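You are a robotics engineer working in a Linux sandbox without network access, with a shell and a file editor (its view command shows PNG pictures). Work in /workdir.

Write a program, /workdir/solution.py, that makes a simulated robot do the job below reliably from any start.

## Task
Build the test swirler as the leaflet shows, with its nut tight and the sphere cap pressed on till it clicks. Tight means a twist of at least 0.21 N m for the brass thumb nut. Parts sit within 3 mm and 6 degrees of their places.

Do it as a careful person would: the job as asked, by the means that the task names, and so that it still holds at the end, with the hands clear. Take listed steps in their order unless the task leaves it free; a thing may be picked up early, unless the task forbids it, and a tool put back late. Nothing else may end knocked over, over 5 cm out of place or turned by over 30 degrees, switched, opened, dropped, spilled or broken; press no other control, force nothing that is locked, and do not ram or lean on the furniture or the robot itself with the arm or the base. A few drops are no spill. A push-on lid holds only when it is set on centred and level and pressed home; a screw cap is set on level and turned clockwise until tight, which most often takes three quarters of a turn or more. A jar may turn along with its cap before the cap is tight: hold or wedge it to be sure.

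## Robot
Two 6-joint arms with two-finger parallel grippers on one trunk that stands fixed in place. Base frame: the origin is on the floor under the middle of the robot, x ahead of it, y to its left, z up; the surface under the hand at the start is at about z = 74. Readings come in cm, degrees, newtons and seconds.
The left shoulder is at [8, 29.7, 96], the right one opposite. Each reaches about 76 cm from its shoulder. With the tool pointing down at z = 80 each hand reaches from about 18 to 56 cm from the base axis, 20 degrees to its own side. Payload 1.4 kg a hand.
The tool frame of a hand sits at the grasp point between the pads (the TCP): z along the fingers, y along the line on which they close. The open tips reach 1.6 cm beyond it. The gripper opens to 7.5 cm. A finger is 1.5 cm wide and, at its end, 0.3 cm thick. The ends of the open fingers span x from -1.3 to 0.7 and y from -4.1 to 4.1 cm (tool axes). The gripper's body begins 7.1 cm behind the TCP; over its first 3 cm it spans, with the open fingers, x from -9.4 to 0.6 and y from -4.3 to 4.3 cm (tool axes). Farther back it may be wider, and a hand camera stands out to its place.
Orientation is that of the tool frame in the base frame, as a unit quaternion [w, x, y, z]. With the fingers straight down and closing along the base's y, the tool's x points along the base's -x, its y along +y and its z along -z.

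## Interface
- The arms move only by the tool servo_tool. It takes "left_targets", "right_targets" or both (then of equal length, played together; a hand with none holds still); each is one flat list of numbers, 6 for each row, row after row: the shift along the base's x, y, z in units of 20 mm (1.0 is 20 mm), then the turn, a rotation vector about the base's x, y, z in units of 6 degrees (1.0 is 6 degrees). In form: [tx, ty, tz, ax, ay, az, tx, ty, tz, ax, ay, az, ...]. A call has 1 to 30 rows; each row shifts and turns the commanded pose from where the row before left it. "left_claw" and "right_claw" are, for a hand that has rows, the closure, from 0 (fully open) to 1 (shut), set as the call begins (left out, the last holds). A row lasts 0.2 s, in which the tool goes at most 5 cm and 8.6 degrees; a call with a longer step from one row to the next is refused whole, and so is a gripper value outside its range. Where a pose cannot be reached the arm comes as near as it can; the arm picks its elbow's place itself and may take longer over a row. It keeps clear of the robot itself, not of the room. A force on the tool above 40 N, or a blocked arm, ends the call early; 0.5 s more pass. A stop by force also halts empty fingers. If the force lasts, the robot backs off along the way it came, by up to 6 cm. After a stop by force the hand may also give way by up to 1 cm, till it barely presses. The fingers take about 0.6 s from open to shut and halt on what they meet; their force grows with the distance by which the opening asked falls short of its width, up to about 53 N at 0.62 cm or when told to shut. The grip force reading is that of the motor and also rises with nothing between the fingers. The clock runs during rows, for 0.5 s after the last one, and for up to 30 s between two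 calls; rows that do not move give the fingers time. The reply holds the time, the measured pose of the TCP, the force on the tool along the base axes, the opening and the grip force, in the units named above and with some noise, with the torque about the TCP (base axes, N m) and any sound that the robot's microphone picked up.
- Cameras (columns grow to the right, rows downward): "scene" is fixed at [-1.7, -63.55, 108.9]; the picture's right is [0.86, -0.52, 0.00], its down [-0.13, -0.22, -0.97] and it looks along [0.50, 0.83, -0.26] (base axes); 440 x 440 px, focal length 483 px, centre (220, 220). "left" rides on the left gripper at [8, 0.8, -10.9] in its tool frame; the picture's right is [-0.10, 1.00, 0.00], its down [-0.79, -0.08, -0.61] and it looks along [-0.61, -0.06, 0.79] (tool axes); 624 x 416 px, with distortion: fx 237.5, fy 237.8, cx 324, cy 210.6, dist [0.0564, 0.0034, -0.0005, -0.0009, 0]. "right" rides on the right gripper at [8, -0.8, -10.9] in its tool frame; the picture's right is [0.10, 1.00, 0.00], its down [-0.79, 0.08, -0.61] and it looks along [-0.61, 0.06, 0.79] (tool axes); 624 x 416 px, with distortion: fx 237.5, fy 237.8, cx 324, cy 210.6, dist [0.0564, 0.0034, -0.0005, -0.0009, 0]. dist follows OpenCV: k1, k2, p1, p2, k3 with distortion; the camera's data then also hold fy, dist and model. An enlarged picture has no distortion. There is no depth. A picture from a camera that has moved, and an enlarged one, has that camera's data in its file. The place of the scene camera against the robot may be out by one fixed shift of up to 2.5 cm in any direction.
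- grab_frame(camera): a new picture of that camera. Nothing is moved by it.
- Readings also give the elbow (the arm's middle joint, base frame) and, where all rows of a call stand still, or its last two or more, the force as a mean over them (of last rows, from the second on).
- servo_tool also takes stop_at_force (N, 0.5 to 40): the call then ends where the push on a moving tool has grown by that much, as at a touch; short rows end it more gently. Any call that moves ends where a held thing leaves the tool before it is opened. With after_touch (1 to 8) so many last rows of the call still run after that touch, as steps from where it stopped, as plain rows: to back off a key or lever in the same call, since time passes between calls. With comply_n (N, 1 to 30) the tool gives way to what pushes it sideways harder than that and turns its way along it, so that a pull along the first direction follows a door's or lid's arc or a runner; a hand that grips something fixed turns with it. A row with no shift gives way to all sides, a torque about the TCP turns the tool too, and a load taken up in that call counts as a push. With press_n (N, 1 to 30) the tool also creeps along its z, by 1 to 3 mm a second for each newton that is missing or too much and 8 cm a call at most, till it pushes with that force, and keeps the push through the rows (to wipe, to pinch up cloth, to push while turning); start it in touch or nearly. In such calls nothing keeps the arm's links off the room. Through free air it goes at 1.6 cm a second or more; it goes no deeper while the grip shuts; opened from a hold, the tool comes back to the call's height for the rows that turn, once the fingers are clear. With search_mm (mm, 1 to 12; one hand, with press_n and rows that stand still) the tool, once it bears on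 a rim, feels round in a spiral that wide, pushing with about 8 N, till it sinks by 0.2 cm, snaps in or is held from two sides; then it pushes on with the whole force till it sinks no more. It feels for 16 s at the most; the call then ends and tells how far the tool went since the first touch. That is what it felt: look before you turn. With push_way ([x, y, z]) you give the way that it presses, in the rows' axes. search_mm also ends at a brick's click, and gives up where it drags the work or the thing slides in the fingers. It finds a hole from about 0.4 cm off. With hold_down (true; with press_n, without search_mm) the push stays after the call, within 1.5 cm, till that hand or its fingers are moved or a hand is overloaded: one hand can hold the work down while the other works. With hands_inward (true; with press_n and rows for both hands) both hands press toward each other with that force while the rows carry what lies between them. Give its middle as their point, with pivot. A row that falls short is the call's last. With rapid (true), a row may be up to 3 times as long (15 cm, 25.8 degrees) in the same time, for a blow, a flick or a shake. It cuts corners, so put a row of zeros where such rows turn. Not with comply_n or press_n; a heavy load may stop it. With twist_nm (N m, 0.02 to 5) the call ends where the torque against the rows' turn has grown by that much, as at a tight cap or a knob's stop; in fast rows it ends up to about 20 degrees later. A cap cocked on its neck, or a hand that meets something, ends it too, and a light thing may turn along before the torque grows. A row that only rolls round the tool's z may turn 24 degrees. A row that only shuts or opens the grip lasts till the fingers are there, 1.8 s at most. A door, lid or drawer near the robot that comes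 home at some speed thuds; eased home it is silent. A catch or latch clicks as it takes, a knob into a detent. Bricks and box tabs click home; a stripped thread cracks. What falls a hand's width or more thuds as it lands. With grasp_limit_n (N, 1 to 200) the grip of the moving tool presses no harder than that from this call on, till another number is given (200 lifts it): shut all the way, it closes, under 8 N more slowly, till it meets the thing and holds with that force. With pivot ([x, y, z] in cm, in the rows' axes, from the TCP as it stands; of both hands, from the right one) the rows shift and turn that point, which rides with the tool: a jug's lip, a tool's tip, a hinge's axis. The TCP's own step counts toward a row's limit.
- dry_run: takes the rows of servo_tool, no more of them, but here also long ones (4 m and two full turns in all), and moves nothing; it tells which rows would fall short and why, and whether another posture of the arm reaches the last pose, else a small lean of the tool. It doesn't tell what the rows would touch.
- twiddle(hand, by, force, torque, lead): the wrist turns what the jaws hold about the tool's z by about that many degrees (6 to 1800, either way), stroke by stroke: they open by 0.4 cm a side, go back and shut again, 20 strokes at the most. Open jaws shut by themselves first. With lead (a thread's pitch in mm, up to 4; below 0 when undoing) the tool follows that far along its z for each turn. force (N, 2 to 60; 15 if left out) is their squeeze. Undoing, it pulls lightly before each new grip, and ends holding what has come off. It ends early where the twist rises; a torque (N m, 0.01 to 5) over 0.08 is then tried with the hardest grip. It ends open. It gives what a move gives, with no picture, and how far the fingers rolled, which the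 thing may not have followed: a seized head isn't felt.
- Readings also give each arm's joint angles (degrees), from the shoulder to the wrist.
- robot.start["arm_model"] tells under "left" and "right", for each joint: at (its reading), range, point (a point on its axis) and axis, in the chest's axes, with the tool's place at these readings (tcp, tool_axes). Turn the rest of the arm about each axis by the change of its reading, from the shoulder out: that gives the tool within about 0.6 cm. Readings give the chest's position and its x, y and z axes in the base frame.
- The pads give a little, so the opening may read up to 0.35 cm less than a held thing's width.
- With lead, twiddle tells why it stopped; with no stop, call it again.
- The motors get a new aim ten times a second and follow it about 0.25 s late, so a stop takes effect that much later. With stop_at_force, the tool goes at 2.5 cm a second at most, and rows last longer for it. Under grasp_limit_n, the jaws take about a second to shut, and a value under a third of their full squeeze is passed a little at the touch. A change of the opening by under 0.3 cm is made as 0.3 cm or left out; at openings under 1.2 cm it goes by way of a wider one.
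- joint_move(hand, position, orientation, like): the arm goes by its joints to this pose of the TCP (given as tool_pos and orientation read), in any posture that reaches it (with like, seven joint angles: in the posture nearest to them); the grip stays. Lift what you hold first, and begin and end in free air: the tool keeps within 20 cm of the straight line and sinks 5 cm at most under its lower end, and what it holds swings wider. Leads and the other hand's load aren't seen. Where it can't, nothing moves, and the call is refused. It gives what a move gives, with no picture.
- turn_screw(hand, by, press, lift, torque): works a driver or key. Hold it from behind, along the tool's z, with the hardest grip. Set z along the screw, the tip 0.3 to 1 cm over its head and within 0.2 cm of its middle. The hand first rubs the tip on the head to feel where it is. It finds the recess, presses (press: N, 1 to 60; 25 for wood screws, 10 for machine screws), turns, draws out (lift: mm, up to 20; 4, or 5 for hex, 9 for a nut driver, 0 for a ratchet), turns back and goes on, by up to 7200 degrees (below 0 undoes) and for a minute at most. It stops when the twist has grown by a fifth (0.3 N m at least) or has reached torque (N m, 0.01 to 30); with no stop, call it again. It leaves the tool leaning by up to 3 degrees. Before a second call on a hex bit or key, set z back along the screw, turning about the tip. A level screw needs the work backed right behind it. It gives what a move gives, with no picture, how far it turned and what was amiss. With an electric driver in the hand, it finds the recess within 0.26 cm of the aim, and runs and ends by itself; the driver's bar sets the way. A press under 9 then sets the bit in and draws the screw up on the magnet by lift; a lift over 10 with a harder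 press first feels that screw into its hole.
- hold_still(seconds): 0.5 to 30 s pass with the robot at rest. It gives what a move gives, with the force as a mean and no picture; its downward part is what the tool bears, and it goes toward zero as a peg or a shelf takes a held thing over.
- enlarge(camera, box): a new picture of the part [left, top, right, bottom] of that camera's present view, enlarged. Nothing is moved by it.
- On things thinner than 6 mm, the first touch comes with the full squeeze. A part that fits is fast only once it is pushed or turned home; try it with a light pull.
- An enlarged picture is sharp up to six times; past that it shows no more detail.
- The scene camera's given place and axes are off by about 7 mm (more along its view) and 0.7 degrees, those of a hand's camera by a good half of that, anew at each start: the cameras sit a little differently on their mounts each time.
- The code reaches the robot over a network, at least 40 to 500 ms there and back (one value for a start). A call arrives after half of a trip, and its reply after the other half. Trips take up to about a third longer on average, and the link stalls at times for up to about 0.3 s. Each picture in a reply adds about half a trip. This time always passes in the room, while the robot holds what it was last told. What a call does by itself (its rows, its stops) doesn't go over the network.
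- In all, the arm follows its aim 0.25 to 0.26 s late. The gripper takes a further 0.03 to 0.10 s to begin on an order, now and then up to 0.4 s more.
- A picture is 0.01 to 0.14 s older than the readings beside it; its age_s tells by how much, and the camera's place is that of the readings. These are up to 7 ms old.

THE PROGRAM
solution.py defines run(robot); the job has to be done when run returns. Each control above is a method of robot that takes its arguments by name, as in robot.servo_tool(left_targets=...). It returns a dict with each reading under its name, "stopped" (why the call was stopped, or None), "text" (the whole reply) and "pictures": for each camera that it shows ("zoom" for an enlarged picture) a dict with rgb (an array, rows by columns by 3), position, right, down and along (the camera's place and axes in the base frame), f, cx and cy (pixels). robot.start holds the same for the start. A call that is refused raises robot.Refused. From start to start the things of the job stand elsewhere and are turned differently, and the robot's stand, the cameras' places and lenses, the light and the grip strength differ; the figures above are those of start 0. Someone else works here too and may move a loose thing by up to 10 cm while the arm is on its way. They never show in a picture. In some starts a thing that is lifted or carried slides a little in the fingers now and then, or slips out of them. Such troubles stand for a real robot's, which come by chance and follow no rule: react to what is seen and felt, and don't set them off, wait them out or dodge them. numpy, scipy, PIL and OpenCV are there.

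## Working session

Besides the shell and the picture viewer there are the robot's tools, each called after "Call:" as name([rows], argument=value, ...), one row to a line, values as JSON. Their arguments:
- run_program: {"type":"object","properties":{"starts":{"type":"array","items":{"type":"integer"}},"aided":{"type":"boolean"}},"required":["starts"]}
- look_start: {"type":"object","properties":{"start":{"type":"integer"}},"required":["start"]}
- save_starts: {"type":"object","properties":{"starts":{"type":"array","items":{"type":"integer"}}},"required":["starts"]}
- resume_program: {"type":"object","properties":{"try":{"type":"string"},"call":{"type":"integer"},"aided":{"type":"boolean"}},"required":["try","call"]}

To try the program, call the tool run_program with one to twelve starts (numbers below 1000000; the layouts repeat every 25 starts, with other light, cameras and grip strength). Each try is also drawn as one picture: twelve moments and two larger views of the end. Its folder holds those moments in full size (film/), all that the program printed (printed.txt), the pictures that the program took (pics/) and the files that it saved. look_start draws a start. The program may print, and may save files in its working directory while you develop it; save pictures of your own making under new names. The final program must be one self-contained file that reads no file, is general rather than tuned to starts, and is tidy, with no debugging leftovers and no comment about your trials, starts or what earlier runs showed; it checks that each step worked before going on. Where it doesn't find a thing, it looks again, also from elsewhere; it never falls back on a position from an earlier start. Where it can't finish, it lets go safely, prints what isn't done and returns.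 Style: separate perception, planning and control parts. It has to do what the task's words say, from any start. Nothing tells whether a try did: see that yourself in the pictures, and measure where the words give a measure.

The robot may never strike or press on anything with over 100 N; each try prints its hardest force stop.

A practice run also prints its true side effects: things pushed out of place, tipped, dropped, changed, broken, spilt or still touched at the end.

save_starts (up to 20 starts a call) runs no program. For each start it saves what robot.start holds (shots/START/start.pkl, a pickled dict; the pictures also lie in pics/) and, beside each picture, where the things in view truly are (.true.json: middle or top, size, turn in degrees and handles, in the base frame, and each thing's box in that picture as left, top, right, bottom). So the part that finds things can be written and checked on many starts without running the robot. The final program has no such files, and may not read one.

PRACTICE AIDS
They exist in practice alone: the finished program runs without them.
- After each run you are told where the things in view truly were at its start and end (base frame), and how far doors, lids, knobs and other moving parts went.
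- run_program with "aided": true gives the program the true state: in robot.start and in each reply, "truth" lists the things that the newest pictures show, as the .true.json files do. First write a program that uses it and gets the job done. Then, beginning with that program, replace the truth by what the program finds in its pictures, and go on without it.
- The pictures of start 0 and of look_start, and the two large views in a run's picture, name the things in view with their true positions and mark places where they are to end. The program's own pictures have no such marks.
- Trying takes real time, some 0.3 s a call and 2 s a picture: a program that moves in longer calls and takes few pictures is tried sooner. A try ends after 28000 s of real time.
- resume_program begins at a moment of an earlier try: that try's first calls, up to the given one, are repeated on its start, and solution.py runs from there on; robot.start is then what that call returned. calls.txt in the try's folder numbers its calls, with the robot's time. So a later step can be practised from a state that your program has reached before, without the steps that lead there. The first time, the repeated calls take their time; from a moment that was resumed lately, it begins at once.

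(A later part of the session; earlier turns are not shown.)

Call:
run_program(starts=[0,1,2,3,4,5,6,7,9,10,11,33])

```text
start 0: the program ran to its end; ended at 1041 s after 489 calls; force stops 0; side effects: none; picture: runs/024_start0/film.png
truly, at the start (base frame, cm): swirler back plate middle [44.6, 13.3, 80.8], turned -177.0 degrees; swirler vane middle [39.5, 41.4, 76.5], turned -112.0 degrees; swirler vane middle [36.9, 35.1, 76.5], turned -112.0 degrees; swirler vane middle [43.0, 40.0, 76.5], turned -112.0 degrees; swirler vane middle [40.5, 33.7, 76.5], turned -112.0 degrees; swirler vane middle [46.6, 38.5, 76.5], turned -112.0 degrees; swirler vane middle [44.0, 32.2, 76.5], turned -112.0 degrees; swirler vane middle [50.1, 37.1, 76.5], turned -112.0 degrees; swirler vane middle [47.5, 30.8, 76.5], turned -112.0 degrees; swirler vane middle [53.6, 35.7, 76.5], turned -112.0 degrees; swirler hub middle [61.7, 17.5, 76.7], turned 96.0 degrees; swirler shroud middle [49.9, -5.6, 76.0], turned 76.0 degrees; neck plug middle [34.0, -13.4, 75.1], turned 98.0 degrees; clamp collar middle [49.4, -26.6, 74.4], turned 89.0 degrees; brass thumb nut middle [31.2, 6.3, 74.7], turned -164.0 degrees; sphere cap middle [37.8, -0.4, 75.0], turned 42.0 degrees
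truly, at the end (base frame, cm): swirler back plate middle [44.6, 13.3, 80.8], turned -177.0 degrees; swirler vane middle [39.9, 13.0, 76.5], turned 33.0 degrees; swirler vane middle [44.1, 8.6, 76.5], turned 113.0 degrees; swirler vane middle [43.5, 17.8, 76.5], turned -46.0 degrees; swirler vane middle [48.9, 15.1, 76.5], turned -127.0 degrees; swirler vane middle [46.7, 17.5, 76.5], turned -87.0 degrees; swirler vane middle [40.8, 16.1, 76.5], turned -6.0 degrees; swirler vane middle [41.2, 10.0, 76.5], turned 73.0 degrees; swirler shroud middle [44.7, 13.4, 80.0], turned 104.0 degrees; neck plug middle [44.6, 13.3, 82.5], turned 139.0 degrees; clamp collar middle [30.7, -9.1, 74.4], turned 22.0 degrees; brass thumb nut middle [31.2, 6.3, 74.7], turned -164.0 degrees; sphere cap middle [37.8, -0.4, 75.0], turned 42.0 degrees; rest button middle [39.1, -33.5, 76.3], turned -90.0 degrees; short sphere post middle [44.3, -33.5, 77.7], turned -90.0 degrees; pin holder middle [44.3, -36.0, 74.9], turned -90.0 degrees
Trouble: the vane is not in the fingers
Trouble: the vane is not in the fingers
Trouble: the collar is not where it was
Trouble: no free way for the right arm
Trouble: no free way for the right arm
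Trouble: no free way for the right arm
Trouble: no free way for the right arm
Trouble: no free way for the right arm
Trouble: no free way for the right arm
Trouble: no free way for the right arm
Trouble: no free way for the right arm
Trouble: no free way for the right arm
Not done: collar put on, nut put on, nut tightened, sphere cap put on

start 1: the program ran to its end; ended at 2220 s after 1040 calls; force stops 0; side effects: none; picture: runs/024_start1/film.png
truly, at the start (base frame, cm): swirler back plate middle [49.8, 22.4, 80.8], turned -99.0 degrees; swirler vane middle [44.2, 48.3, 76.5], turned -75.0 degrees; swirler vane middle [46.0, 41.7, 76.5], turned -75.0 degrees; swirler vane middle [47.9, 49.2, 76.5], turned -75.0 degrees; swirler vane middle [49.6, 42.7, 76.5], turned -75.0 degrees; swirler vane middle [51.6, 50.2, 76.5], turned -75.0 degrees; swirler vane middle [53.3, 43.6, 76.5], turned -75.0 degrees; swirler vane middle [55.3, 51.2, 76.5], turned -75.0 degrees; swirler vane middle [57.0, 44.6, 76.5], turned -75.0 degrees; swirler vane middle [58.9, 52.1, 76.5], turned -75.0 degrees; swirler hub middle [31.1, 14.7, 76.7], turned 67.0 degrees; swirler shroud middle [55.1, 1.0, 76.0], turned -138.0 degrees; neck plug middle [31.0, 2.3, 75.1], turned 79.0 degrees; clamp collar middle [37.6, 11.0, 74.4], turned 160.0 degrees; brass thumb nut middle [62.5, 20.5, 74.7], turned 170.0 degrees; sphere cap middle [38.8, 1.0, 75.0], turned 38.0 degrees
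truly, at the end (base frame, cm): swirler back plate middle [49.8, 22.4, 80.8], turned -99.0 degrees; swirler vane middle [46.2, 25.3, 76.5], turned -9.0 degrees; swirler vane middle [49.1, 17.8, 76.5], turned 111.0 degrees; swirler vane middle [54.2, 24.1, 76.5], turned -128.0 degrees; swirler vane middle [52.1, 26.5, 76.5], turned -89.0 degrees; swirler vane middle [54.3, 20.9, 76.5], turned -169.0 degrees; swirler vane middle [46.3, 19.3, 76.5], turned 72.0 degrees; swirler vane middle [55.2, 51.1, 76.5], turned -75.0 degrees; swirler vane middle [50.8, 42.8, 77.5], turned -74.0 degrees; swirler vane middle [58.8, 52.1, 76.5], turned -75.0 degrees; swirler hub middle [49.9, 22.4, 78.1], turned -160.0 degrees; swirler shroud middle [55.1, 1.0, 76.0], turned -138.0 degrees; brass thumb nut middle [62.5, 20.5, 74.7], turned 170.0 degrees; clamp thumb nut middle [32.8, -44.5, 74.7], turned 180.0 degrees; strap clamp middle [32.8, -35.7, 74.5], turned -90.0 degrees; clamp thumb nut middle [32.8, -50.5, 74.7], turned 180.0 degrees
Trouble: the left arm was stopped on its way
Trouble: not to be found: vane
Trouble: not to be found: vane
Trouble: not to be found: vane
Trouble: not to be found: vane
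Trouble: not to be found: vane
Trouble: not to be found: vane
Trouble: not to be found: vane
Trouble: not to be found: vane
Trouble: no grip takes the vane to its place
Trouble: no grip takes the vane to its place
Trouble: no grip takes the vane to its place
Not done: vane put on, shroud put on, neck plug put on, collar put on, nut put on, nut tightened, sphere cap put on

start 2: the program ran to its end; ended at 741 s after 372 calls; force stops 0; side effects: none; picture: runs/024_start2/film.png
truly, at the start (base frame, cm): swirler back plate middle [45.4, 12.8, 80.8], turned -75.0 degrees; swirler vane middle [33.0, 40.8, 76.5], turned -108.0 degrees; swirler vane middle [30.9, 34.3, 76.5], turned -108.0 degrees; swirler vane middle [36.6, 39.6, 76.5], turned -108.0 degrees; swirler vane middle [34.5, 33.1, 76.5], turned -108.0 degrees; swirler vane middle [40.2, 38.4, 76.5], turned -108.0 degrees; swirler vane middle [38.1, 32.0, 76.5], turned -108.0 degrees; swirler vane middle [43.8, 37.3, 76.5], turned -108.0 degrees; swirler vane middle [41.7, 30.8, 76.5], turned -108.0 degrees; swirler vane middle [47.5, 36.1, 76.5], turned -108.0 degrees; swirler hub middle [60.9, 34.1, 76.7], turned 101.0 degrees; swirler shroud middle [54.5, -10.1, 76.0], turned 24.0 degrees; neck plug middle [30.2, 11.0, 75.1], turned 114.0 degrees; clamp collar middle [28.5, 1.7, 74.4], turned 149.0 degrees; brass thumb nut middle [31.1, -7.2, 74.7], turned -8.0 degrees; sphere cap middle [39.7, -17.3, 75.0], turned 171.0 degrees
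truly, at the end (base frame, cm): swirler back plate middle [45.5, 13.0, 80.8], turned 47.0 degrees; swirler vane middle [46.9, 8.4, 76.5], turned 138.0 degrees; swirler vane middle [49.5, 10.4, 76.5], turned 178.0 degrees; swirler vane middle [48.7, 16.4, 76.5], turned -102.0 degrees; swirler vane middle [50.2, 13.6, 76.5], turned -143.0 degrees; swirler vane middle [42.7, 16.7, 76.5], turned -22.0 degrees; swirler vane middle [41.4, 10.8, 76.5], turned 57.0 degrees; swirler vane middle [40.9, 14.0, 76.5], turned 18.0 degrees; swirler vane middle [43.7, 8.6, 76.5], turned 97.0 degrees; swirler vane middle [45.7, 17.7, 76.5], turned -63.0 degrees; swirler hub middle [45.5, 13.0, 78.1], turned 33.0 degrees; swirler shroud middle [43.3, -0.7, 76.7], turned 24.0 degrees; neck plug middle [30.2, 11.0, 75.1], turned 114.0 degrees; clamp collar middle [28.5, 1.7, 74.4], turned 149.0 degrees; brass thumb nut middle [31.1, -7.2, 74.7], turned -8.0 degrees; sphere cap middle [39.7, -17.3, 75.0], turned 171.0 degrees
Trouble: the hub is not where it was
Trouble: the back plate is not where it was
Trouble: the left camera cannot be brought to bear
Trouble: the left camera cannot be brought to bear
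Trouble: the left camera cannot be brought to bear
Trouble: the left camera cannot be brought to bear
Trouble: the left camera cannot be brought to bear
Trouble: the left camera cannot be brought to bear
Trouble: the left camera cannot be brought to bear
Trouble: the left camera cannot be brought to bear
Trouble: the left camera cannot be brought to bear
Trouble: the left camera cannot be brought to bear
Not done: shroud put on, neck plug put on, collar put on, nut put on, nut tightened, sphere cap put on

start 3: the program ran to its end; ended at 1360 s after 677 calls; force stops 0; side effects: none; picture: runs/024_start3/film.png
truly, at the start (base frame, cm): swirler back plate middle [56.0, 13.5, 80.8], turned 110.0 degrees; swirler vane middle [43.5, 40.8, 76.5], turned -117.0 degrees; swirler vane middle [40.5, 34.7, 76.5], turned -117.0 degrees; swirler vane middle [46.9, 39.1, 76.5], turned -117.0 degrees; swirler vane middle [43.9, 33.0, 76.5], turned -117.0 degrees; swirler vane middle [50.3, 37.4, 76.5], turned -117.0 degrees; swirler vane middle [47.3, 31.3, 76.5], turned -117.0 degrees; swirler vane middle [53.7, 35.7, 76.5], turned -117.0 degrees; swirler vane middle [50.7, 29.6, 76.5], turned -117.0 degrees; swirler vane middle [57.1, 34.0, 76.5], turned -117.0 degrees; swirler hub middle [32.4, 23.7, 76.7], turned -63.0 degrees; swirler shroud middle [47.8, -7.7, 76.0], turned -178.0 degrees; neck plug middle [34.4, 10.8, 75.1], turned 79.0 degrees; clamp collar middle [62.1, -2.6, 74.4], turned 129.0 degrees; brass thumb nut middle [35.9, -20.7, 74.7], turned -1.0 degrees; sphere cap middle [35.6, -5.0, 75.0], turned -29.0 degrees
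truly, at the end (base frame, cm): swirler back plate middle [46.2, 17.0, 80.8], turned -142.0 degrees; swirler vane middle [48.5, 12.9, 76.5], turned 147.0 degrees; swirler vane middle [48.8, 21.0, 76.5], turned -92.0 degrees; swirler vane middle [42.8, 20.2, 76.5], turned -12.0 degrees; swirler vane middle [41.6, 17.2, 76.5], turned 28.0 degrees; swirler vane middle [45.6, 21.7, 76.5], turned -52.0 degrees; swirler vane middle [50.6, 15.3, 76.5], turned -172.0 degrees; swirler hub middle [46.2, 17.1, 78.1], turned 166.0 degrees; swirler shroud middle [46.3, 17.1, 80.0], turned -145.0 degrees; neck plug middle [46.3, 17.1, 82.5], turned 37.0 degrees; clamp collar middle [46.3, 17.1, 84.0], turned -172.0 degrees; brass thumb nut middle [46.3, 17.0, 85.2], turned -93.0 degrees; sphere cap middle [46.3, 17.0, 88.2], turned 95.0 degrees; strap clamp middle [32.8, -45.7, 74.5], turned -90.0 degrees; locating dowel middle [39.1, -38.5, 77.2], turned -90.0 degrees; rest button middle [39.1, -33.5, 76.3], turned -90.0 degrees
truly, parts that move: door lever turns from 0 (shut) to 40 (open) degrees: -0 at the start, -0 to -0 on the way, -0 at the end
The swirler is built.

start 4: the program ran to its end; ended at 1842 s after 824 calls; force stops 0; side effects: vane is still touched; picture: runs/024_start4/film.png
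truly, at the start (base frame, cm): swirler back plate middle [51.2, 10.0, 80.8], turned -155.0 degrees; swirler vane middle [47.7, 40.1, 76.5], turned -108.0 degrees; swirler vane middle [45.6, 33.6, 76.5], turned -108.0 degrees; swirler vane middle [51.3, 38.9, 76.5], turned -108.0 degrees; swirler vane middle [49.2, 32.4, 76.5], turned -108.0 degrees; swirler vane middle [54.9, 37.7, 76.5], turned -108.0 degrees; swirler vane middle [52.8, 31.2, 76.5], turned -108.0 degrees; swirler vane middle [58.5, 36.5, 76.5], turned -108.0 degrees; swirler vane middle [56.4, 30.0, 76.5], turned -108.0 degrees; swirler vane middle [62.1, 35.3, 76.5], turned -108.0 degrees; swirler hub middle [34.4, 39.3, 76.7], turned 6.0 degrees; swirler shroud middle [49.4, -16.1, 76.0], turned 52.0 degrees; neck plug middle [33.8, 3.6, 75.1], turned -165.0 degrees; clamp collar middle [28.7, 16.5, 74.4], turned -171.0 degrees; brass thumb nut middle [35.8, 21.4, 74.7], turned 154.0 degrees; sphere cap middle [35.2, -25.0, 75.0], turned 97.0 degrees
truly, at the end (base frame, cm): swirler back plate middle [44.0, 13.9, 80.8], turned -144.0 degrees; swirler vane middle [48.4, 12.0, 76.5], turned -174.0 degrees; swirler vane middle [45.5, 33.6, 76.5], turned -111.0 degrees; swirler vane middle [46.6, 17.8, 76.5], turned -94.0 degrees; swirler vane middle [51.8, 24.3, 74.2], turned 174.0 degrees; swirler vane middle [54.8, 37.7, 76.5], turned -108.0 degrees; swirler vane middle [46.1, 9.7, 76.5], turned 147.0 degrees; swirler vane middle [25.5, 30.6, 97.0], turned 1.0 degrees; swirler vane middle [40.2, 11.1, 76.5], turned -113.0 degrees; swirler vane middle [62.1, 35.3, 76.5], turned -108.0 degrees; swirler shroud middle [49.4, -16.1, 76.0], turned 52.0 degrees; sphere cap middle [35.2, -25.0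, 75.0], turned 97.0 degrees; locating dowel middle [39.1, -38.5, 77.2], turned -90.0 degrees; strap clamp middle [32.8, -45.7, 74.5], turned -90.0 degrees; rest button middle [39.1, -33.5, 76.3], turned -90.0 degrees; short sphere post middle [44.3, -33.5, 77.7], turned -90.0 degrees
Trouble: the left arm was stopped on its way
Trouble: the left arm was stopped on its way
Trouble: not to be found: vane
Trouble: not to be found: vane
Trouble: the vane does not go in
Trouble: the vane is not where it was
Trouble: not to be found: vane
Trouble: not to be found: vane
Trouble: the vane is not in the fingers
Trouble: the vane is not in the fingers
Trouble: the vane is not in the fingers
Trouble: the vane is not in the fingers
Not done: vane put on, shroud put on, neck plug put on, collar put on, nut put on, nut tightened, sphere cap put on

start 5: the program ran to its end; ended at 574 s after 317 calls; force stops 0; side effects: vane is still touched; picture: runs/024_start5/film.png
truly, at the start (base frame, cm): swirler back plate middle [58.6, 9.3, 80.8], turned -174.0 degrees; swirler vane middle [43.8, 34.8, 76.5], turned -91.0 degrees; swirler vane middle [43.7, 28.0, 76.5], turned -91.0 degrees; swirler vane middle [47.6, 34.7, 76.5], turned -91.0 degrees; swirler vane middle [47.5, 27.9, 76.5], turned -91.0 degrees; swirler vane middle [51.4, 34.6, 76.5], turned -91.0 degrees; swirler vane middle [51.3, 27.8, 76.5], turned -91.0 degrees; swirler vane middle [55.2, 34.5, 76.5], turned -91.0 degrees; swirler vane middle [55.1, 27.7, 76.5], turned -91.0 degrees; swirler vane middle [59.0, 34.4, 76.5], turned -91.0 degrees; swirler hub middle [39.5, 12.3, 76.7], turned -174.0 degrees; swirler shroud middle [59.1, -8.5, 76.0], turned -78.0 degrees; neck plug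 middle [37.8, -7.8, 75.1], turned 139.0 degrees; clamp collar middle [46.0, 2.0, 74.4], turned -101.0 degrees; brass thumb nut middle [44.7, -15.8, 74.7], turned 92.0 degrees; sphere cap middle [41.5, 2.5, 75.0], turned -123.0 degrees
truly, at the end (base frame, cm): swirler back plate middle [44.1, 13.1, 80.8], turned -170.0 degrees; swirler vane middle [25.7, 29.9, 96.6], turned 0.0 degrees; swirler vane middle [47.2, 9.5, 76.5], turned 161.0 degrees; swirler vane middle [47.5, 34.7, 76.5], turned -91.0 degrees; swirler vane middle [48.7, 12.3, 76.5], turned -160.0 degrees; swirler vane middle [40.0, 15.4, 76.5], turned 0.0 degrees; swirler vane middle [45.7, 17.5, 76.5], turned -80.0 degrees; swirler vane middle [55.1, 34.5, 76.5], turned -91.0 degrees; swirler vane middle [41.1, 9.5, 76.5], turned 80.0 degrees; swirler vane middle [58.9, 34.4, 76.5], turned -91.0 degrees; swirler hub middle [44.1, 13.1, 78.1], turned -144.0 degrees; swirler shroud middle [59.1, -8.5, 76.0], turned -78.0 degrees; neck plug middle [37.8, -7.8, 75.1], turned 139.0 degrees; clamp collar middle [46.0, 2.0, 74.4], turned -101.0 degrees; brass thumb nut middle [44.7, -15.8, 74.7], turned 92.0 degrees; sphere cap middle [41.5, 2.5, 75.0], turned -123.0 degrees
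Trouble: the vane is not in the fingers
Trouble: the vane is not in the fingers
Trouble: the vane is not in the fingers
Trouble: the vane is not in the fingers
Trouble: the vane is not in the fingers
Trouble: the vane is not in the fingers
Trouble: the vane is not in the fingers
Trouble: the vane is not in the fingers
Trouble: the vane is not in the fingers
Trouble: the vane is not in the fingers
Trouble: the vane is not in the fingers
Trouble: the vane is not in the fingers
Not done: vane put on, shroud put on, neck plug put on, collar put on, nut put on, nut tightened, sphere cap put on

start 6: the program ran to its end; ended at 2167 s after 1200 calls; force stops 0; side effects: none; picture: runs/024_start6/film.png
truly, at the start (base frame, cm): swirler back plate middle [53.9, 12.3, 80.8], turned 152.0 degrees; swirler vane middle [44.9, 35.4, 76.5], turned -91.0 degrees; swirler vane middle [44.7, 28.6, 76.5], turned -91.0 degrees; swirler vane middle [48.7, 35.3, 76.5], turned -91.0 degrees; swirler vane middle [48.5, 28.5, 76.5], turned -91.0 degrees; swirler vane middle [52.5, 35.2, 76.5], turned -91.0 degrees; swirler vane middle [52.3, 28.4, 76.5], turned -91.0 degrees; swirler vane middle [56.3, 35.2, 76.5], turned -91.0 degrees; swirler vane middle [56.1, 28.4, 76.5], turned -91.0 degrees; swirler vane middle [60.1, 35.1, 76.5], turned -91.0 degrees; swirler hub middle [36.5, 37.3, 76.7], turned -69.0 degrees; swirler shroud middle [48.0, -7.2, 76.0], turned -92.0 degrees; neck plug middle [43.1, -19.7, 75.1], turned -134.0 degrees; clamp collar middle [38.2, 12.9, 74.4], turned 92.0 degrees; brass thumb nut middle [32.6, -20.0, 74.7], turned 100.0 degrees; sphere cap middle [57.0, -19.6, 75.0], turned 47.0 degrees
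truly, at the end (base frame, cm): swirler back plate middle [35.3, 3.2, 80.8], turned -70.0 degrees; swirler vane middle [39.4, 1.0, 76.5], turned 1.0 degrees; swirler vane middle [31.2, 0.9, 76.5], turned 60.0 degrees; swirler vane middle [32.3, 6.8, 76.5], turned -20.0 degrees; swirler vane middle [39.9, 4.1, 76.5], turned 40.0 degrees; swirler vane middle [30.6, 4.1, 76.5], turned -160.0 degrees; swirler vane middle [33.7, -1.2, 76.5], turned 100.0 degrees; swirler vane middle [37.0, -1.2, 76.5], turned 141.0 degrees; swirler hub middle [35.3, 3.3, 78.1], turned -30.0 degrees; swirler shroud middle [35.4, 3.1, 80.0], turned -82.0 degrees; neck plug middle [32.1, -11.2, 75.1], turned -104.0 degrees; clamp collar middle [38.2, 12.9, 74.4], turned 92.0 degrees; brass thumb nut middle [32.6, -20.0, 74.7], turned 100.0 degrees; sphere cap middle [57.0, -19.6, 75.0], turned 47.0 degrees; strap clamp middle [32.8, -45.7, 74.5], turned -90.0 degrees; locating dowel middle [39.1, -38.5, 77.2], turned -90.0 degrees
truly, parts that move: door lever turns from 0 (shut) to 40 (open) degrees: -0 at the start, -0 to -0 on the way, -0 at the end
Trouble: no free way for the left arm
Trouble: the vane does not go in
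Trouble: the vane does not go in
Trouble: the vane does not go in
Trouble: the vane does not go in
Trouble: the vane does not go in
Trouble: the vane does not go in
Trouble: the vane does not go in
Trouble: the vane does not go in
Trouble: the vane does not go in
Trouble: the neck plug does not go in
Trouble: the neck plug does not go in
Not done: neck plug put on, collar put on, nut put on, nut tightened, sphere cap put on

start 7: the program ran to its end; ended at 315 s after 159 calls; force stops 0; side effects: swirler plate is still touched; picture: runs/024_start7/film.png
truly, at the start (base frame, cm): swirler back plate middle [48.4, 5.0, 80.8], turned -78.0 degrees; swirler vane middle [38.0, 28.4, 76.5], turned -97.0 degrees; swirler vane middle [37.2, 21.6, 76.5], turned -97.0 degrees; swirler vane middle [41.8, 27.9, 76.5], turned -97.0 degrees; swirler vane middle [41.0, 21.1, 76.5], turned -97.0 degrees; swirler vane middle [45.6, 27.4, 76.5], turned -97.0 degrees; swirler vane middle [44.8, 20.7, 76.5], turned -97.0 degrees; swirler vane middle [49.4, 27.0, 76.5], turned -97.0 degrees; swirler vane middle [48.5, 20.2, 76.5], turned -97.0 degrees; swirler vane middle [53.1, 26.5, 76.5], turned -97.0 degrees; swirler hub middle [64.9, 36.5, 76.7], turned 45.0 degrees; swirler shroud middle [48.3, -12.9, 76.0], turned 6.0 degrees; neck plug middle [70.3, 23.8, 75.1], turned -174.0 degrees; clamp collar middle [36.8, -2.3, 74.4], turned 139.0 degrees; brass thumb nut middle [40.5, -24.0, 74.7], turned 31.0 degrees; sphere cap middle [46.4, -25.2, 75.0], turned -175.0 degrees
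truly, at the end (base frame, cm): swirler back plate middle [26.5, 29.9, 93.0], turned -44.0 degrees; swirler vane middle [38.0, 28.4, 76.5], turned -97.0 degrees; swirler vane middle [37.2, 21.6, 76.5], turned -97.0 degrees; swirler vane middle [41.8, 27.9, 76.5], turned -97.0 degrees; swirler vane middle [41.0, 21.1, 76.5], turned -97.0 degrees; swirler vane middle [45.6, 27.4, 76.5], turned -97.0 degrees; swirler vane middle [44.8, 20.7, 76.5], turned -97.0 degrees; swirler vane middle [49.4, 27.0, 76.5], turned -97.0 degrees; swirler vane middle [48.5, 20.2, 76.5], turned -97.0 degrees; swirler vane middle [53.1, 26.5, 76.5], turned -97.0 degrees; swirler hub middle [64.9, 36.5, 76.7], turned 45.0 degrees; swirler shroud middle [48.3, -12.9, 76.0], turned 6.0 degrees; neck plug middle [70.3, 23.8, 75.1], turned -174.0 degrees; clamp collar middle [36.8, -2.3, 74.4], turned 139.0 degrees; brass thumb nut middle [40.5, -24.0, 74.7], turned 31.0 degrees; sphere cap middle [46.4, -25.2, 75.0], turned -175.0 degrees
Trouble: the back plate is not in the fingers
Trouble: the back plate is not in the fingers
Trouble: the back plate is not in the fingers
Trouble: the back plate is not in the fingers
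Trouble: the back plate is not in the fingers
Trouble: the back plate is not in the fingers
Trouble: the back plate is not in the fingers
Trouble: the back plate is not in the fingers
Trouble: the back plate is not in the fingers
Trouble: the back plate is not in the fingers
Trouble: the back plate is not in the fingers
Trouble: the back plate is not in the fingers
Not done: hub put on, vane put on, shroud put on, neck plug put on, collar put on, nut put on, nut tightened, sphere cap put on

start 9: the program ran to its end; ended at 1418 s after 766 calls; force stops 0; side effects: none; picture: runs/024_start9/film.png
truly, at the start (base frame, cm): swirler back plate middle [62.5, 8.6, 80.8], turned -2.0 degrees; swirler vane middle [49.1, 32.9, 76.5], turned -104.0 degrees; swirler vane middle [47.4, 26.3, 76.5], turned -104.0 degrees; swirler vane middle [52.7, 32.0, 76.5], turned -104.0 degrees; swirler vane middle [51.1, 25.4, 76.5], turned -104.0 degrees; swirler vane middle [56.4, 31.1, 76.5], turned -104.0 degrees; swirler vane middle [54.8, 24.5, 76.5], turned -104.0 degrees; swirler vane middle [60.1, 30.2, 76.5], turned -104.0 degrees; swirler vane middle [58.5, 23.6, 76.5], turned -104.0 degrees; swirler vane middle [63.8, 29.3, 76.5], turned -104.0 degrees; swirler hub middle [50.2, 12.2, 76.7], turned 122.0 degrees; swirler shroud middle [54.5, -22.9, 76.0], turned -97.0 degrees; neck plug middle [37.9, 8.6, 75.1], turned -127.0 degrees; clamp collar middle [41.4, -8.0, 74.4], turned -151.0 degrees; brass thumb nut middle [47.8, -11.1, 74.7], turned -103.0 degrees; sphere cap middle [39.4, -20.1, 75.0], turned -55.0 degrees
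truly, at the end (base frame, cm): swirler back plate middle [37.7, 28.2, 80.8], turned -111.0 degrees; swirler vane middle [33.6, 25.9, 76.5], turned 60.0 degrees; swirler vane middle [36.0, 23.8, 76.5], turned 99.0 degrees; swirler vane middle [33.1, 29.1, 76.5], turned -161.0 degrees; swirler vane middle [34.7, 31.9, 76.5], turned -21.0 degrees; swirler vane middle [39.2, 23.8, 76.5], turned 139.0 degrees; swirler vane middle [41.7, 25.8, 76.5], turned 179.0 degrees; swirler vane middle [42.3, 29.0, 76.5], turned -141.0 degrees; swirler hub middle [37.7, 28.2, 78.1], turned 19.0 degrees; swirler shroud middle [37.7, 28.3, 80.0], turned -60.0 degrees; neck plug middle [37.7, 28.3, 82.5], turned -106.0 degrees; brass thumb nut middle [37.7, 28.2, 85.2], turned 152.0 degrees; sphere cap middle [37.7, 28.2, 88.2], turned -108.0 degrees; rest button middle [44.1, -38.5, 76.3], turned -90.0 degrees; locating dowel middle [44.1, -43.5, 77.2], turned -90.0 degrees; strap clamp middle [37.8, -50.7, 74.5], turned -90.0 degrees
The swirler is built.

start 10: the program ran to its end; ended at 2651 s after 1261 calls; force stops 0; side effects: none; picture: runs/024_start10/film.png
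truly, at the start (base frame, cm): swirler back plate middle [60.7, 12.6, 80.8], turned -9.0 degrees; swirler vane middle [46.9, 34.1, 76.5], turned -88.0 degrees; swirler vane middle [47.1, 27.3, 76.5], turned -88.0 degrees; swirler vane middle [50.7, 34.2, 76.5], turned -88.0 degrees; swirler vane middle [50.9, 27.4, 76.5], turned -88.0 degrees; swirler vane middle [54.5, 34.3, 76.5], turned -88.0 degrees; swirler vane middle [54.7, 27.5, 76.5], turned -88.0 degrees; swirler vane middle [58.3, 34.4, 76.5], turned -88.0 degrees; swirler vane middle [58.5, 27.6, 76.5], turned -88.0 degrees; swirler vane middle [62.1, 34.5, 76.5], turned -88.0 degrees; swirler hub middle [38.7, 26.2, 76.7], turned -31.0 degrees; swirler shroud middle [52.7, -5.9, 76.0], turned 3.0 degrees; neck plug middle [34.5, 13.5, 75.1], turned 5.0 degrees; clamp collar middle [34.5, -3.5, 74.4], turned 68.0 degrees; brass thumb nut middle [41.3, 5.1, 74.7], turned 64.0 degrees; sphere cap middle [45.8, 12.0, 75.0], turned 100.0 degrees
truly, at the end (base frame, cm): swirler back plate middle [45.5, 15.5, 80.8], turned -16.0 degrees; swirler vane middle [47.5, 19.8, 76.5], turned -86.0 degrees; swirler vane middle [49.8, 17.4, 76.5], turned 54.0 degrees; swirler vane middle [41.7, 18.3, 76.5], turned -6.0 degrees; swirler vane middle [40.8, 15.2, 76.5], turned -145.0 degrees; swirler vane middle [44.3, 20.0, 76.5], turned -46.0 degrees; swirler hub middle [45.5, 15.5, 78.1], turned 164.0 degrees; swirler shroud middle [45.5, 15.6, 80.0], turned 22.0 degrees; neck plug middle [45.5, 15.6, 82.5], turned -37.0 degrees; clamp collar middle [45.6, 15.5, 84.0], turned 36.0 degrees; brass thumb nut middle [45.5, 15.5, 85.2], turned -112.0 degrees; sphere cap middle [45.5, 15.5, 88.2], turned 104.0 degrees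; strap clamp middle [37.8, -45.7, 74.5], turned -90.0 degrees; locating dowel middle [44.1, -38.5, 77.2], turned -90.0 degrees; rest button middle [44.1, -33.5, 76.3], turned -90.0 degrees; clamp thumb nut middle [37.8, -54.5, 74.7], turned 180.0 degrees
Trouble: the vane does not go in
Trouble: the back plate is not where it was
Trouble: the left camera cannot be brought to bear
Trouble: the sphere cap does not go in
Trouble: the sphere cap does not go in
Trouble: the sphere cap does not go in
Trouble: the sphere cap does not go in
Trouble: the sphere cap does not go in
Trouble: the sphere cap does not go in
The swirler is built.

start 11: the program ran to its end; ended at 1421 s after 703 calls; force stops 0; side effects: none; picture: runs/024_start11/film.png
truly, at the start (base frame, cm): swirler back plate middle [53.2, 13.6, 80.8], turned -100.0 degrees; swirler vane middle [39.6, 34.8, 76.5], turned -89.0 degrees; swirler vane middle [39.7, 28.0, 76.5], turned -89.0 degrees; swirler vane middle [43.4, 34.8, 76.5], turned -89.0 degrees; swirler vane middle [43.5, 28.0, 76.5], turned -89.0 degrees; swirler vane middle [47.2, 34.8, 76.5], turned -89.0 degrees; swirler vane middle [47.3, 28.0, 76.5], turned -89.0 degrees; swirler vane middle [51.0, 34.9, 76.5], turned -89.0 degrees; swirler vane middle [51.1, 28.1, 76.5], turned -89.0 degrees; swirler vane middle [54.8, 34.9, 76.5], turned -89.0 degrees; swirler hub middle [31.6, 39.3, 76.7], turned -33.0 degrees; swirler shroud middle [47.6, -7.3, 76.0], turned -127.0 degrees; neck plug middle [31.0, 3.0, 75.1], turned -15.0 degrees; clamp collar middle [28.9, -3.1, 74.4], turned 71.0 degrees; brass thumb nut middle [30.8, 19.6, 74.7], turned -147.0 degrees; sphere cap middle [41.4, 14.8, 75.0], turned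 -175.0 degrees
truly, at the end (base frame, cm): swirler back plate middle [44.5, 14.0, 80.8], turned -95.0 degrees; swirler shroud middle [44.6, 14.1, 80.0], turned -97.0 degrees; neck plug middle [44.6, 14.0, 82.5], turned -60.0 degrees; clamp collar middle [44.6, 14.0, 84.0], turned 89.0 degrees; brass thumb nut middle [44.5, 14.0, 85.2], turned 105.0 degrees; sphere cap middle [44.5, 14.0, 88.2], turned 103.0 degrees; strap clamp middle [32.8, -45.7, 74.5], turned -90.0 degrees; locating dowel middle [39.1, -38.5, 77.2], turned -90.0 degrees; rest button middle [39.1, -33.5, 76.3], turned -90.0 degrees; clamp thumb nut middle [32.8, -54.5, 74.7], turned 180.0 degrees; short sphere post middle [44.3, -33.5, 77.7], turned -90.0 degrees; rest button middle [44.3, -38.5, 76.3], turned -90.0 degrees; door lever middle [3.9, 52.2, 102.1], turned to -0.0 degrees (shut 0.0, open 40.0); pin holder middle [44.3, -36.0, 74.9], turned -90.0 degrees; vane holder middle [47.2, 31.4, 74.7], turned -89.0 degrees; tall sphere post middle [49.5, -38.5, 79.2], turned -90.0 degrees
truly, parts that move: door lever turns from 0 (shut) to 40 (open) degrees: -0 at the start, -0 to -0 on the way, -0 at the end
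Trouble: the collar is not where it was
The swirler is built.

start 33: the program ran to its end; ended at 2490 s after 1227 calls; force stops 0; side effects: swirler bung on the floor; picture: runs/024_start33/film.png
truly, at the start (base frame, cm): swirler back plate middle [49.9, 7.2, 80.8], turned 87.0 degrees; swirler vane middle [45.6, 31.1, 76.5], turned -95.0 degrees; swirler vane middle [45.1, 24.3, 76.5], turned -95.0 degrees; swirler vane middle [49.4, 30.8, 76.5], turned -95.0 degrees; swirler vane middle [48.8, 24.0, 76.5], turned -95.0 degrees; swirler vane middle [53.2, 30.5, 76.5], turned -95.0 degrees; swirler vane middle [52.6, 23.7, 76.5], turned -95.0 degrees; swirler vane middle [57.0, 30.2, 76.5], turned -95.0 degrees; swirler vane middle [56.4, 23.4, 76.5], turned -95.0 degrees; swirler vane middle [60.8, 29.9, 76.5], turned -95.0 degrees; swirler hub middle [37.9, 31.3, 76.7], turned 37.0 degrees; swirler shroud middle [39.3, -15.8, 76.0], turned 36.0 degrees; neck plug middle [32.6, 17.8, 75.1], turned 135.0 degrees; clamp collar middle [53.3, -9.4, 74.4], turned 34.0 degrees; brass thumb nut middle [31.1, 7.2, 74.7], turned -154.0 degrees; sphere cap middle [37.2, 2.4, 75.0], turned 76.0 degrees
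truly, at the end (base frame, cm): swirler back plate middle [42.6, 10.7, 80.8], turned -59.0 degrees; swirler vane middle [38.9, 13.6, 76.5], turned -9.0 degrees; swirler vane middle [45.1, 6.7, 76.5], turned 151.0 degrees; swirler hub middle [42.6, 10.7, 78.1], turned 16.0 degrees; swirler shroud middle [42.8, 10.8, 80.0], turned 78.0 degrees; neck plug middle [20.3, 33.1, 1.1], turned 62.0 degrees; clamp collar middle [53.3, -9.4, 74.4], turned 34.0 degrees; brass thumb nut middle [31.1, 7.2, 74.7], turned -154.0 degrees; sphere cap middle [37.2, 2.4, 75.0], turned 76.0 degrees; locating dowel middle [39.1, -38.5, 77.2], turned -90.0 degrees; strap clamp middle [32.8, -45.7, 74.5], turned -90.0 degrees; rest button middle [39.1, -33.5, 76.3], turned -90.0 degrees; short sphere post middle [44.3, -33.5, 77.7], turned -90.0 degrees; clamp thumb nut middle [32.8, -54.5, 74.7], turned 180.0 degrees; rest button middle [44.3, -38.5, 76.3], turned -90.0 degrees; pin holder middle [44.3, -36.0, 74.9], turned -90.0 degrees
Trouble: the left arm was stopped on its way
Trouble: not to be found: neck plug
Trouble: not to be found: neck plug
Trouble: not to be found: neck plug
Trouble: not to be found: neck plug
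Trouble: not to be found: neck plug
Trouble: not to be found: neck plug
Trouble: not to be found: neck plug
Trouble: not to be found: neck plug
Trouble: not to be found: neck plug
Trouble: not to be found: neck plug
Trouble: not to be found: neck plug
Not done: neck plug put on, collar put on, nut put on, nut tightened, sphere cap put on
```

```bash
cd /workdir; du -sh runs; cp -r src bak/src_024; cp solution.py bak/sol_024.py; dev/brief.sh runs/024_start{1,4,33} | cut -c1-330 | sed -E 's/ s\((-?0\.0[0-9] ){2}-?0\.[01][0-9] [01]\)/ ok/g; s/the force on the tool/F/' | awk '!/^[0-9]+ vane.* in0\.[0-9] ok$/'
```

```text
5.5G	runs
=== runs/024_start1

92 hub(31,15)l c1.4 w2.0 l25/25 >plate in0.1 h0.1 ok
193 vane(47,50)l c0.6 w3.6 l15/15 >rack in0.2 s(-0.02 0.12 0.11 2)
244 vane(56,46)l c0.7 w3.6 l15/15 >rack in0.2 s(-0.12 0.03 0.01 1)
263 vane(53,44)l c1.2 w0.5 l0/0 >plate {273 HEARD thud} {273 STOP stopped in row 6 (left hand): the held thing left the tool; the commanded pose is now the measured on} {273 !! TROUBLE the left arm was stopped on its way} {351 !! TROUBLE not to be found: vane} {431 !! TROUBLE not to be found: vane} {519 !! TROUBLE not to be foun
994 vane(51,51)l c1.5 w0.5 l25/25 >rack in0.2 s(-0.06 0.04 0.23 0)
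1016 vane(45,42)l c0.7 w3.6 l0/0 >plate in0.5 ok {1038 !! TROUBLE no grip takes the vane to its place} {1038 !! TROUBLE no grip takes the vane to its place} {1038 !! TROUBLE no grip takes the vane to its place}
1040 ## end 2219.70 cpu 219.81
=== runs/024_start4

100 plate(51,9)l c0.9 w0.8 l15/15 >(44,13,0)
117 hub(34,39)l c1.4 w2.0 l25/25 >plate in0.1 h0.1 ok
140 vane(46,33)l c0.2 w0.5 l0/0 >plate slid(0.39 -0.64 -2) {150 HEARD thud} {150 STOP stopped in row 8 (left hand): the held thing left the tool; the commanded pose is now the measured on} {150 !! TROUBLE the left arm was stopped on its way}
216 vane(49,32)l c0.2 w0.5 l0/0 >plate {227 STOP stopped in row 5 (left hand): the held thing left the tool; the commanded pose is now the measured on} {227 !! TROUBLE the left arm was stopped on its way} {309 !! TROUBLE not to be found: vane} {387 !! TROUBLE not to be found: vane}
572 vane(24,-14)l c0.9 w3.6 l0/0 >plate {575 !! TROUBLE the vane is not where it was} {666 !! TROUBLE not to be found: vane} {758 !! TROUBLE not to be found: vane}
801 vane(59,36)l c1.9 w0.5 l15/15 >plate {811 !! TROUBLE the vane is not in the fingers} {814 !! TROUBLE the vane is not in the fingers} {817 !! TROUBLE the vane is not in the fingers} {820 !! TROUBLE the vane is not in the fingers}
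824 ## end 1841.60 cpu 176.30
=== runs/024_start33

97 plate(50,6)l c0.9 w0.8 l15/15 >(43,10,0)
113 hub(38,31)l c1.4 w2.0 l25/25 >plate in0.2 h0.0 ok
288 plate(43,10)l c1.0 w0.8 l0/0 >(43,10,-140)
339 vane(61,29)l c1.0 w3.6 l25/25 >rack in1.4 in1.4 in0.5 s(-0.06 0.14 -0.03 1)
401 shroud(39,-17)l c1.5 w5.2 l25/25 >plate in0.2 h0.4 s(0.24 -0.07 0.05 0)
424 plug(33,17)l c0.6 w2.2 l0/0 >plate {434 HEARD thud} {434 STOP stopped in row 7 (left hand): the held thing left the tool; the commanded pose is now the measured on} {434 !! TROUBLE the left arm was stopped on its way} {435 HEARD thud, thud} {506 !! TROUBLE not to be found: neck plug} {578 !! TROUBLE not to be found: neck plu
1227 ## end 2489.70 cpu 187.56
```

```bash
cd /workdir; ls; wc -l src/*; ls runs | tail -30
```

```text
bak
dev
pics
runs
shots
solution.py
src
start0
    88 src/a_geom.py
   105 src/b_kin.py
   212 src/c_shapes.py
    44 src/d_hand.py
   137 src/e_kit.py
   230 src/f_fit.py
    94 src/g_calib.py
   177 src/h_survey.py
   137 src/i_eyes.py
   290 src/k_plan.py
   159 src/l_strategy.py
   116 src/m_control.py
   237 src/n_job.py
   101 src/o_scout.py
    98 src/p_job.py
  2225 total
008_start10
008_start8
016_start8
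017_start8
018_start8
019_start8
020_start8
021_start8
022_start0
022_start1
022_start7
022_start9
023_start9
024_start0
024_start1
024_start10
024_start11
024_start2
024_start3
024_start33
024_start4
024_start5
024_start6
024_start7
024_start9
```

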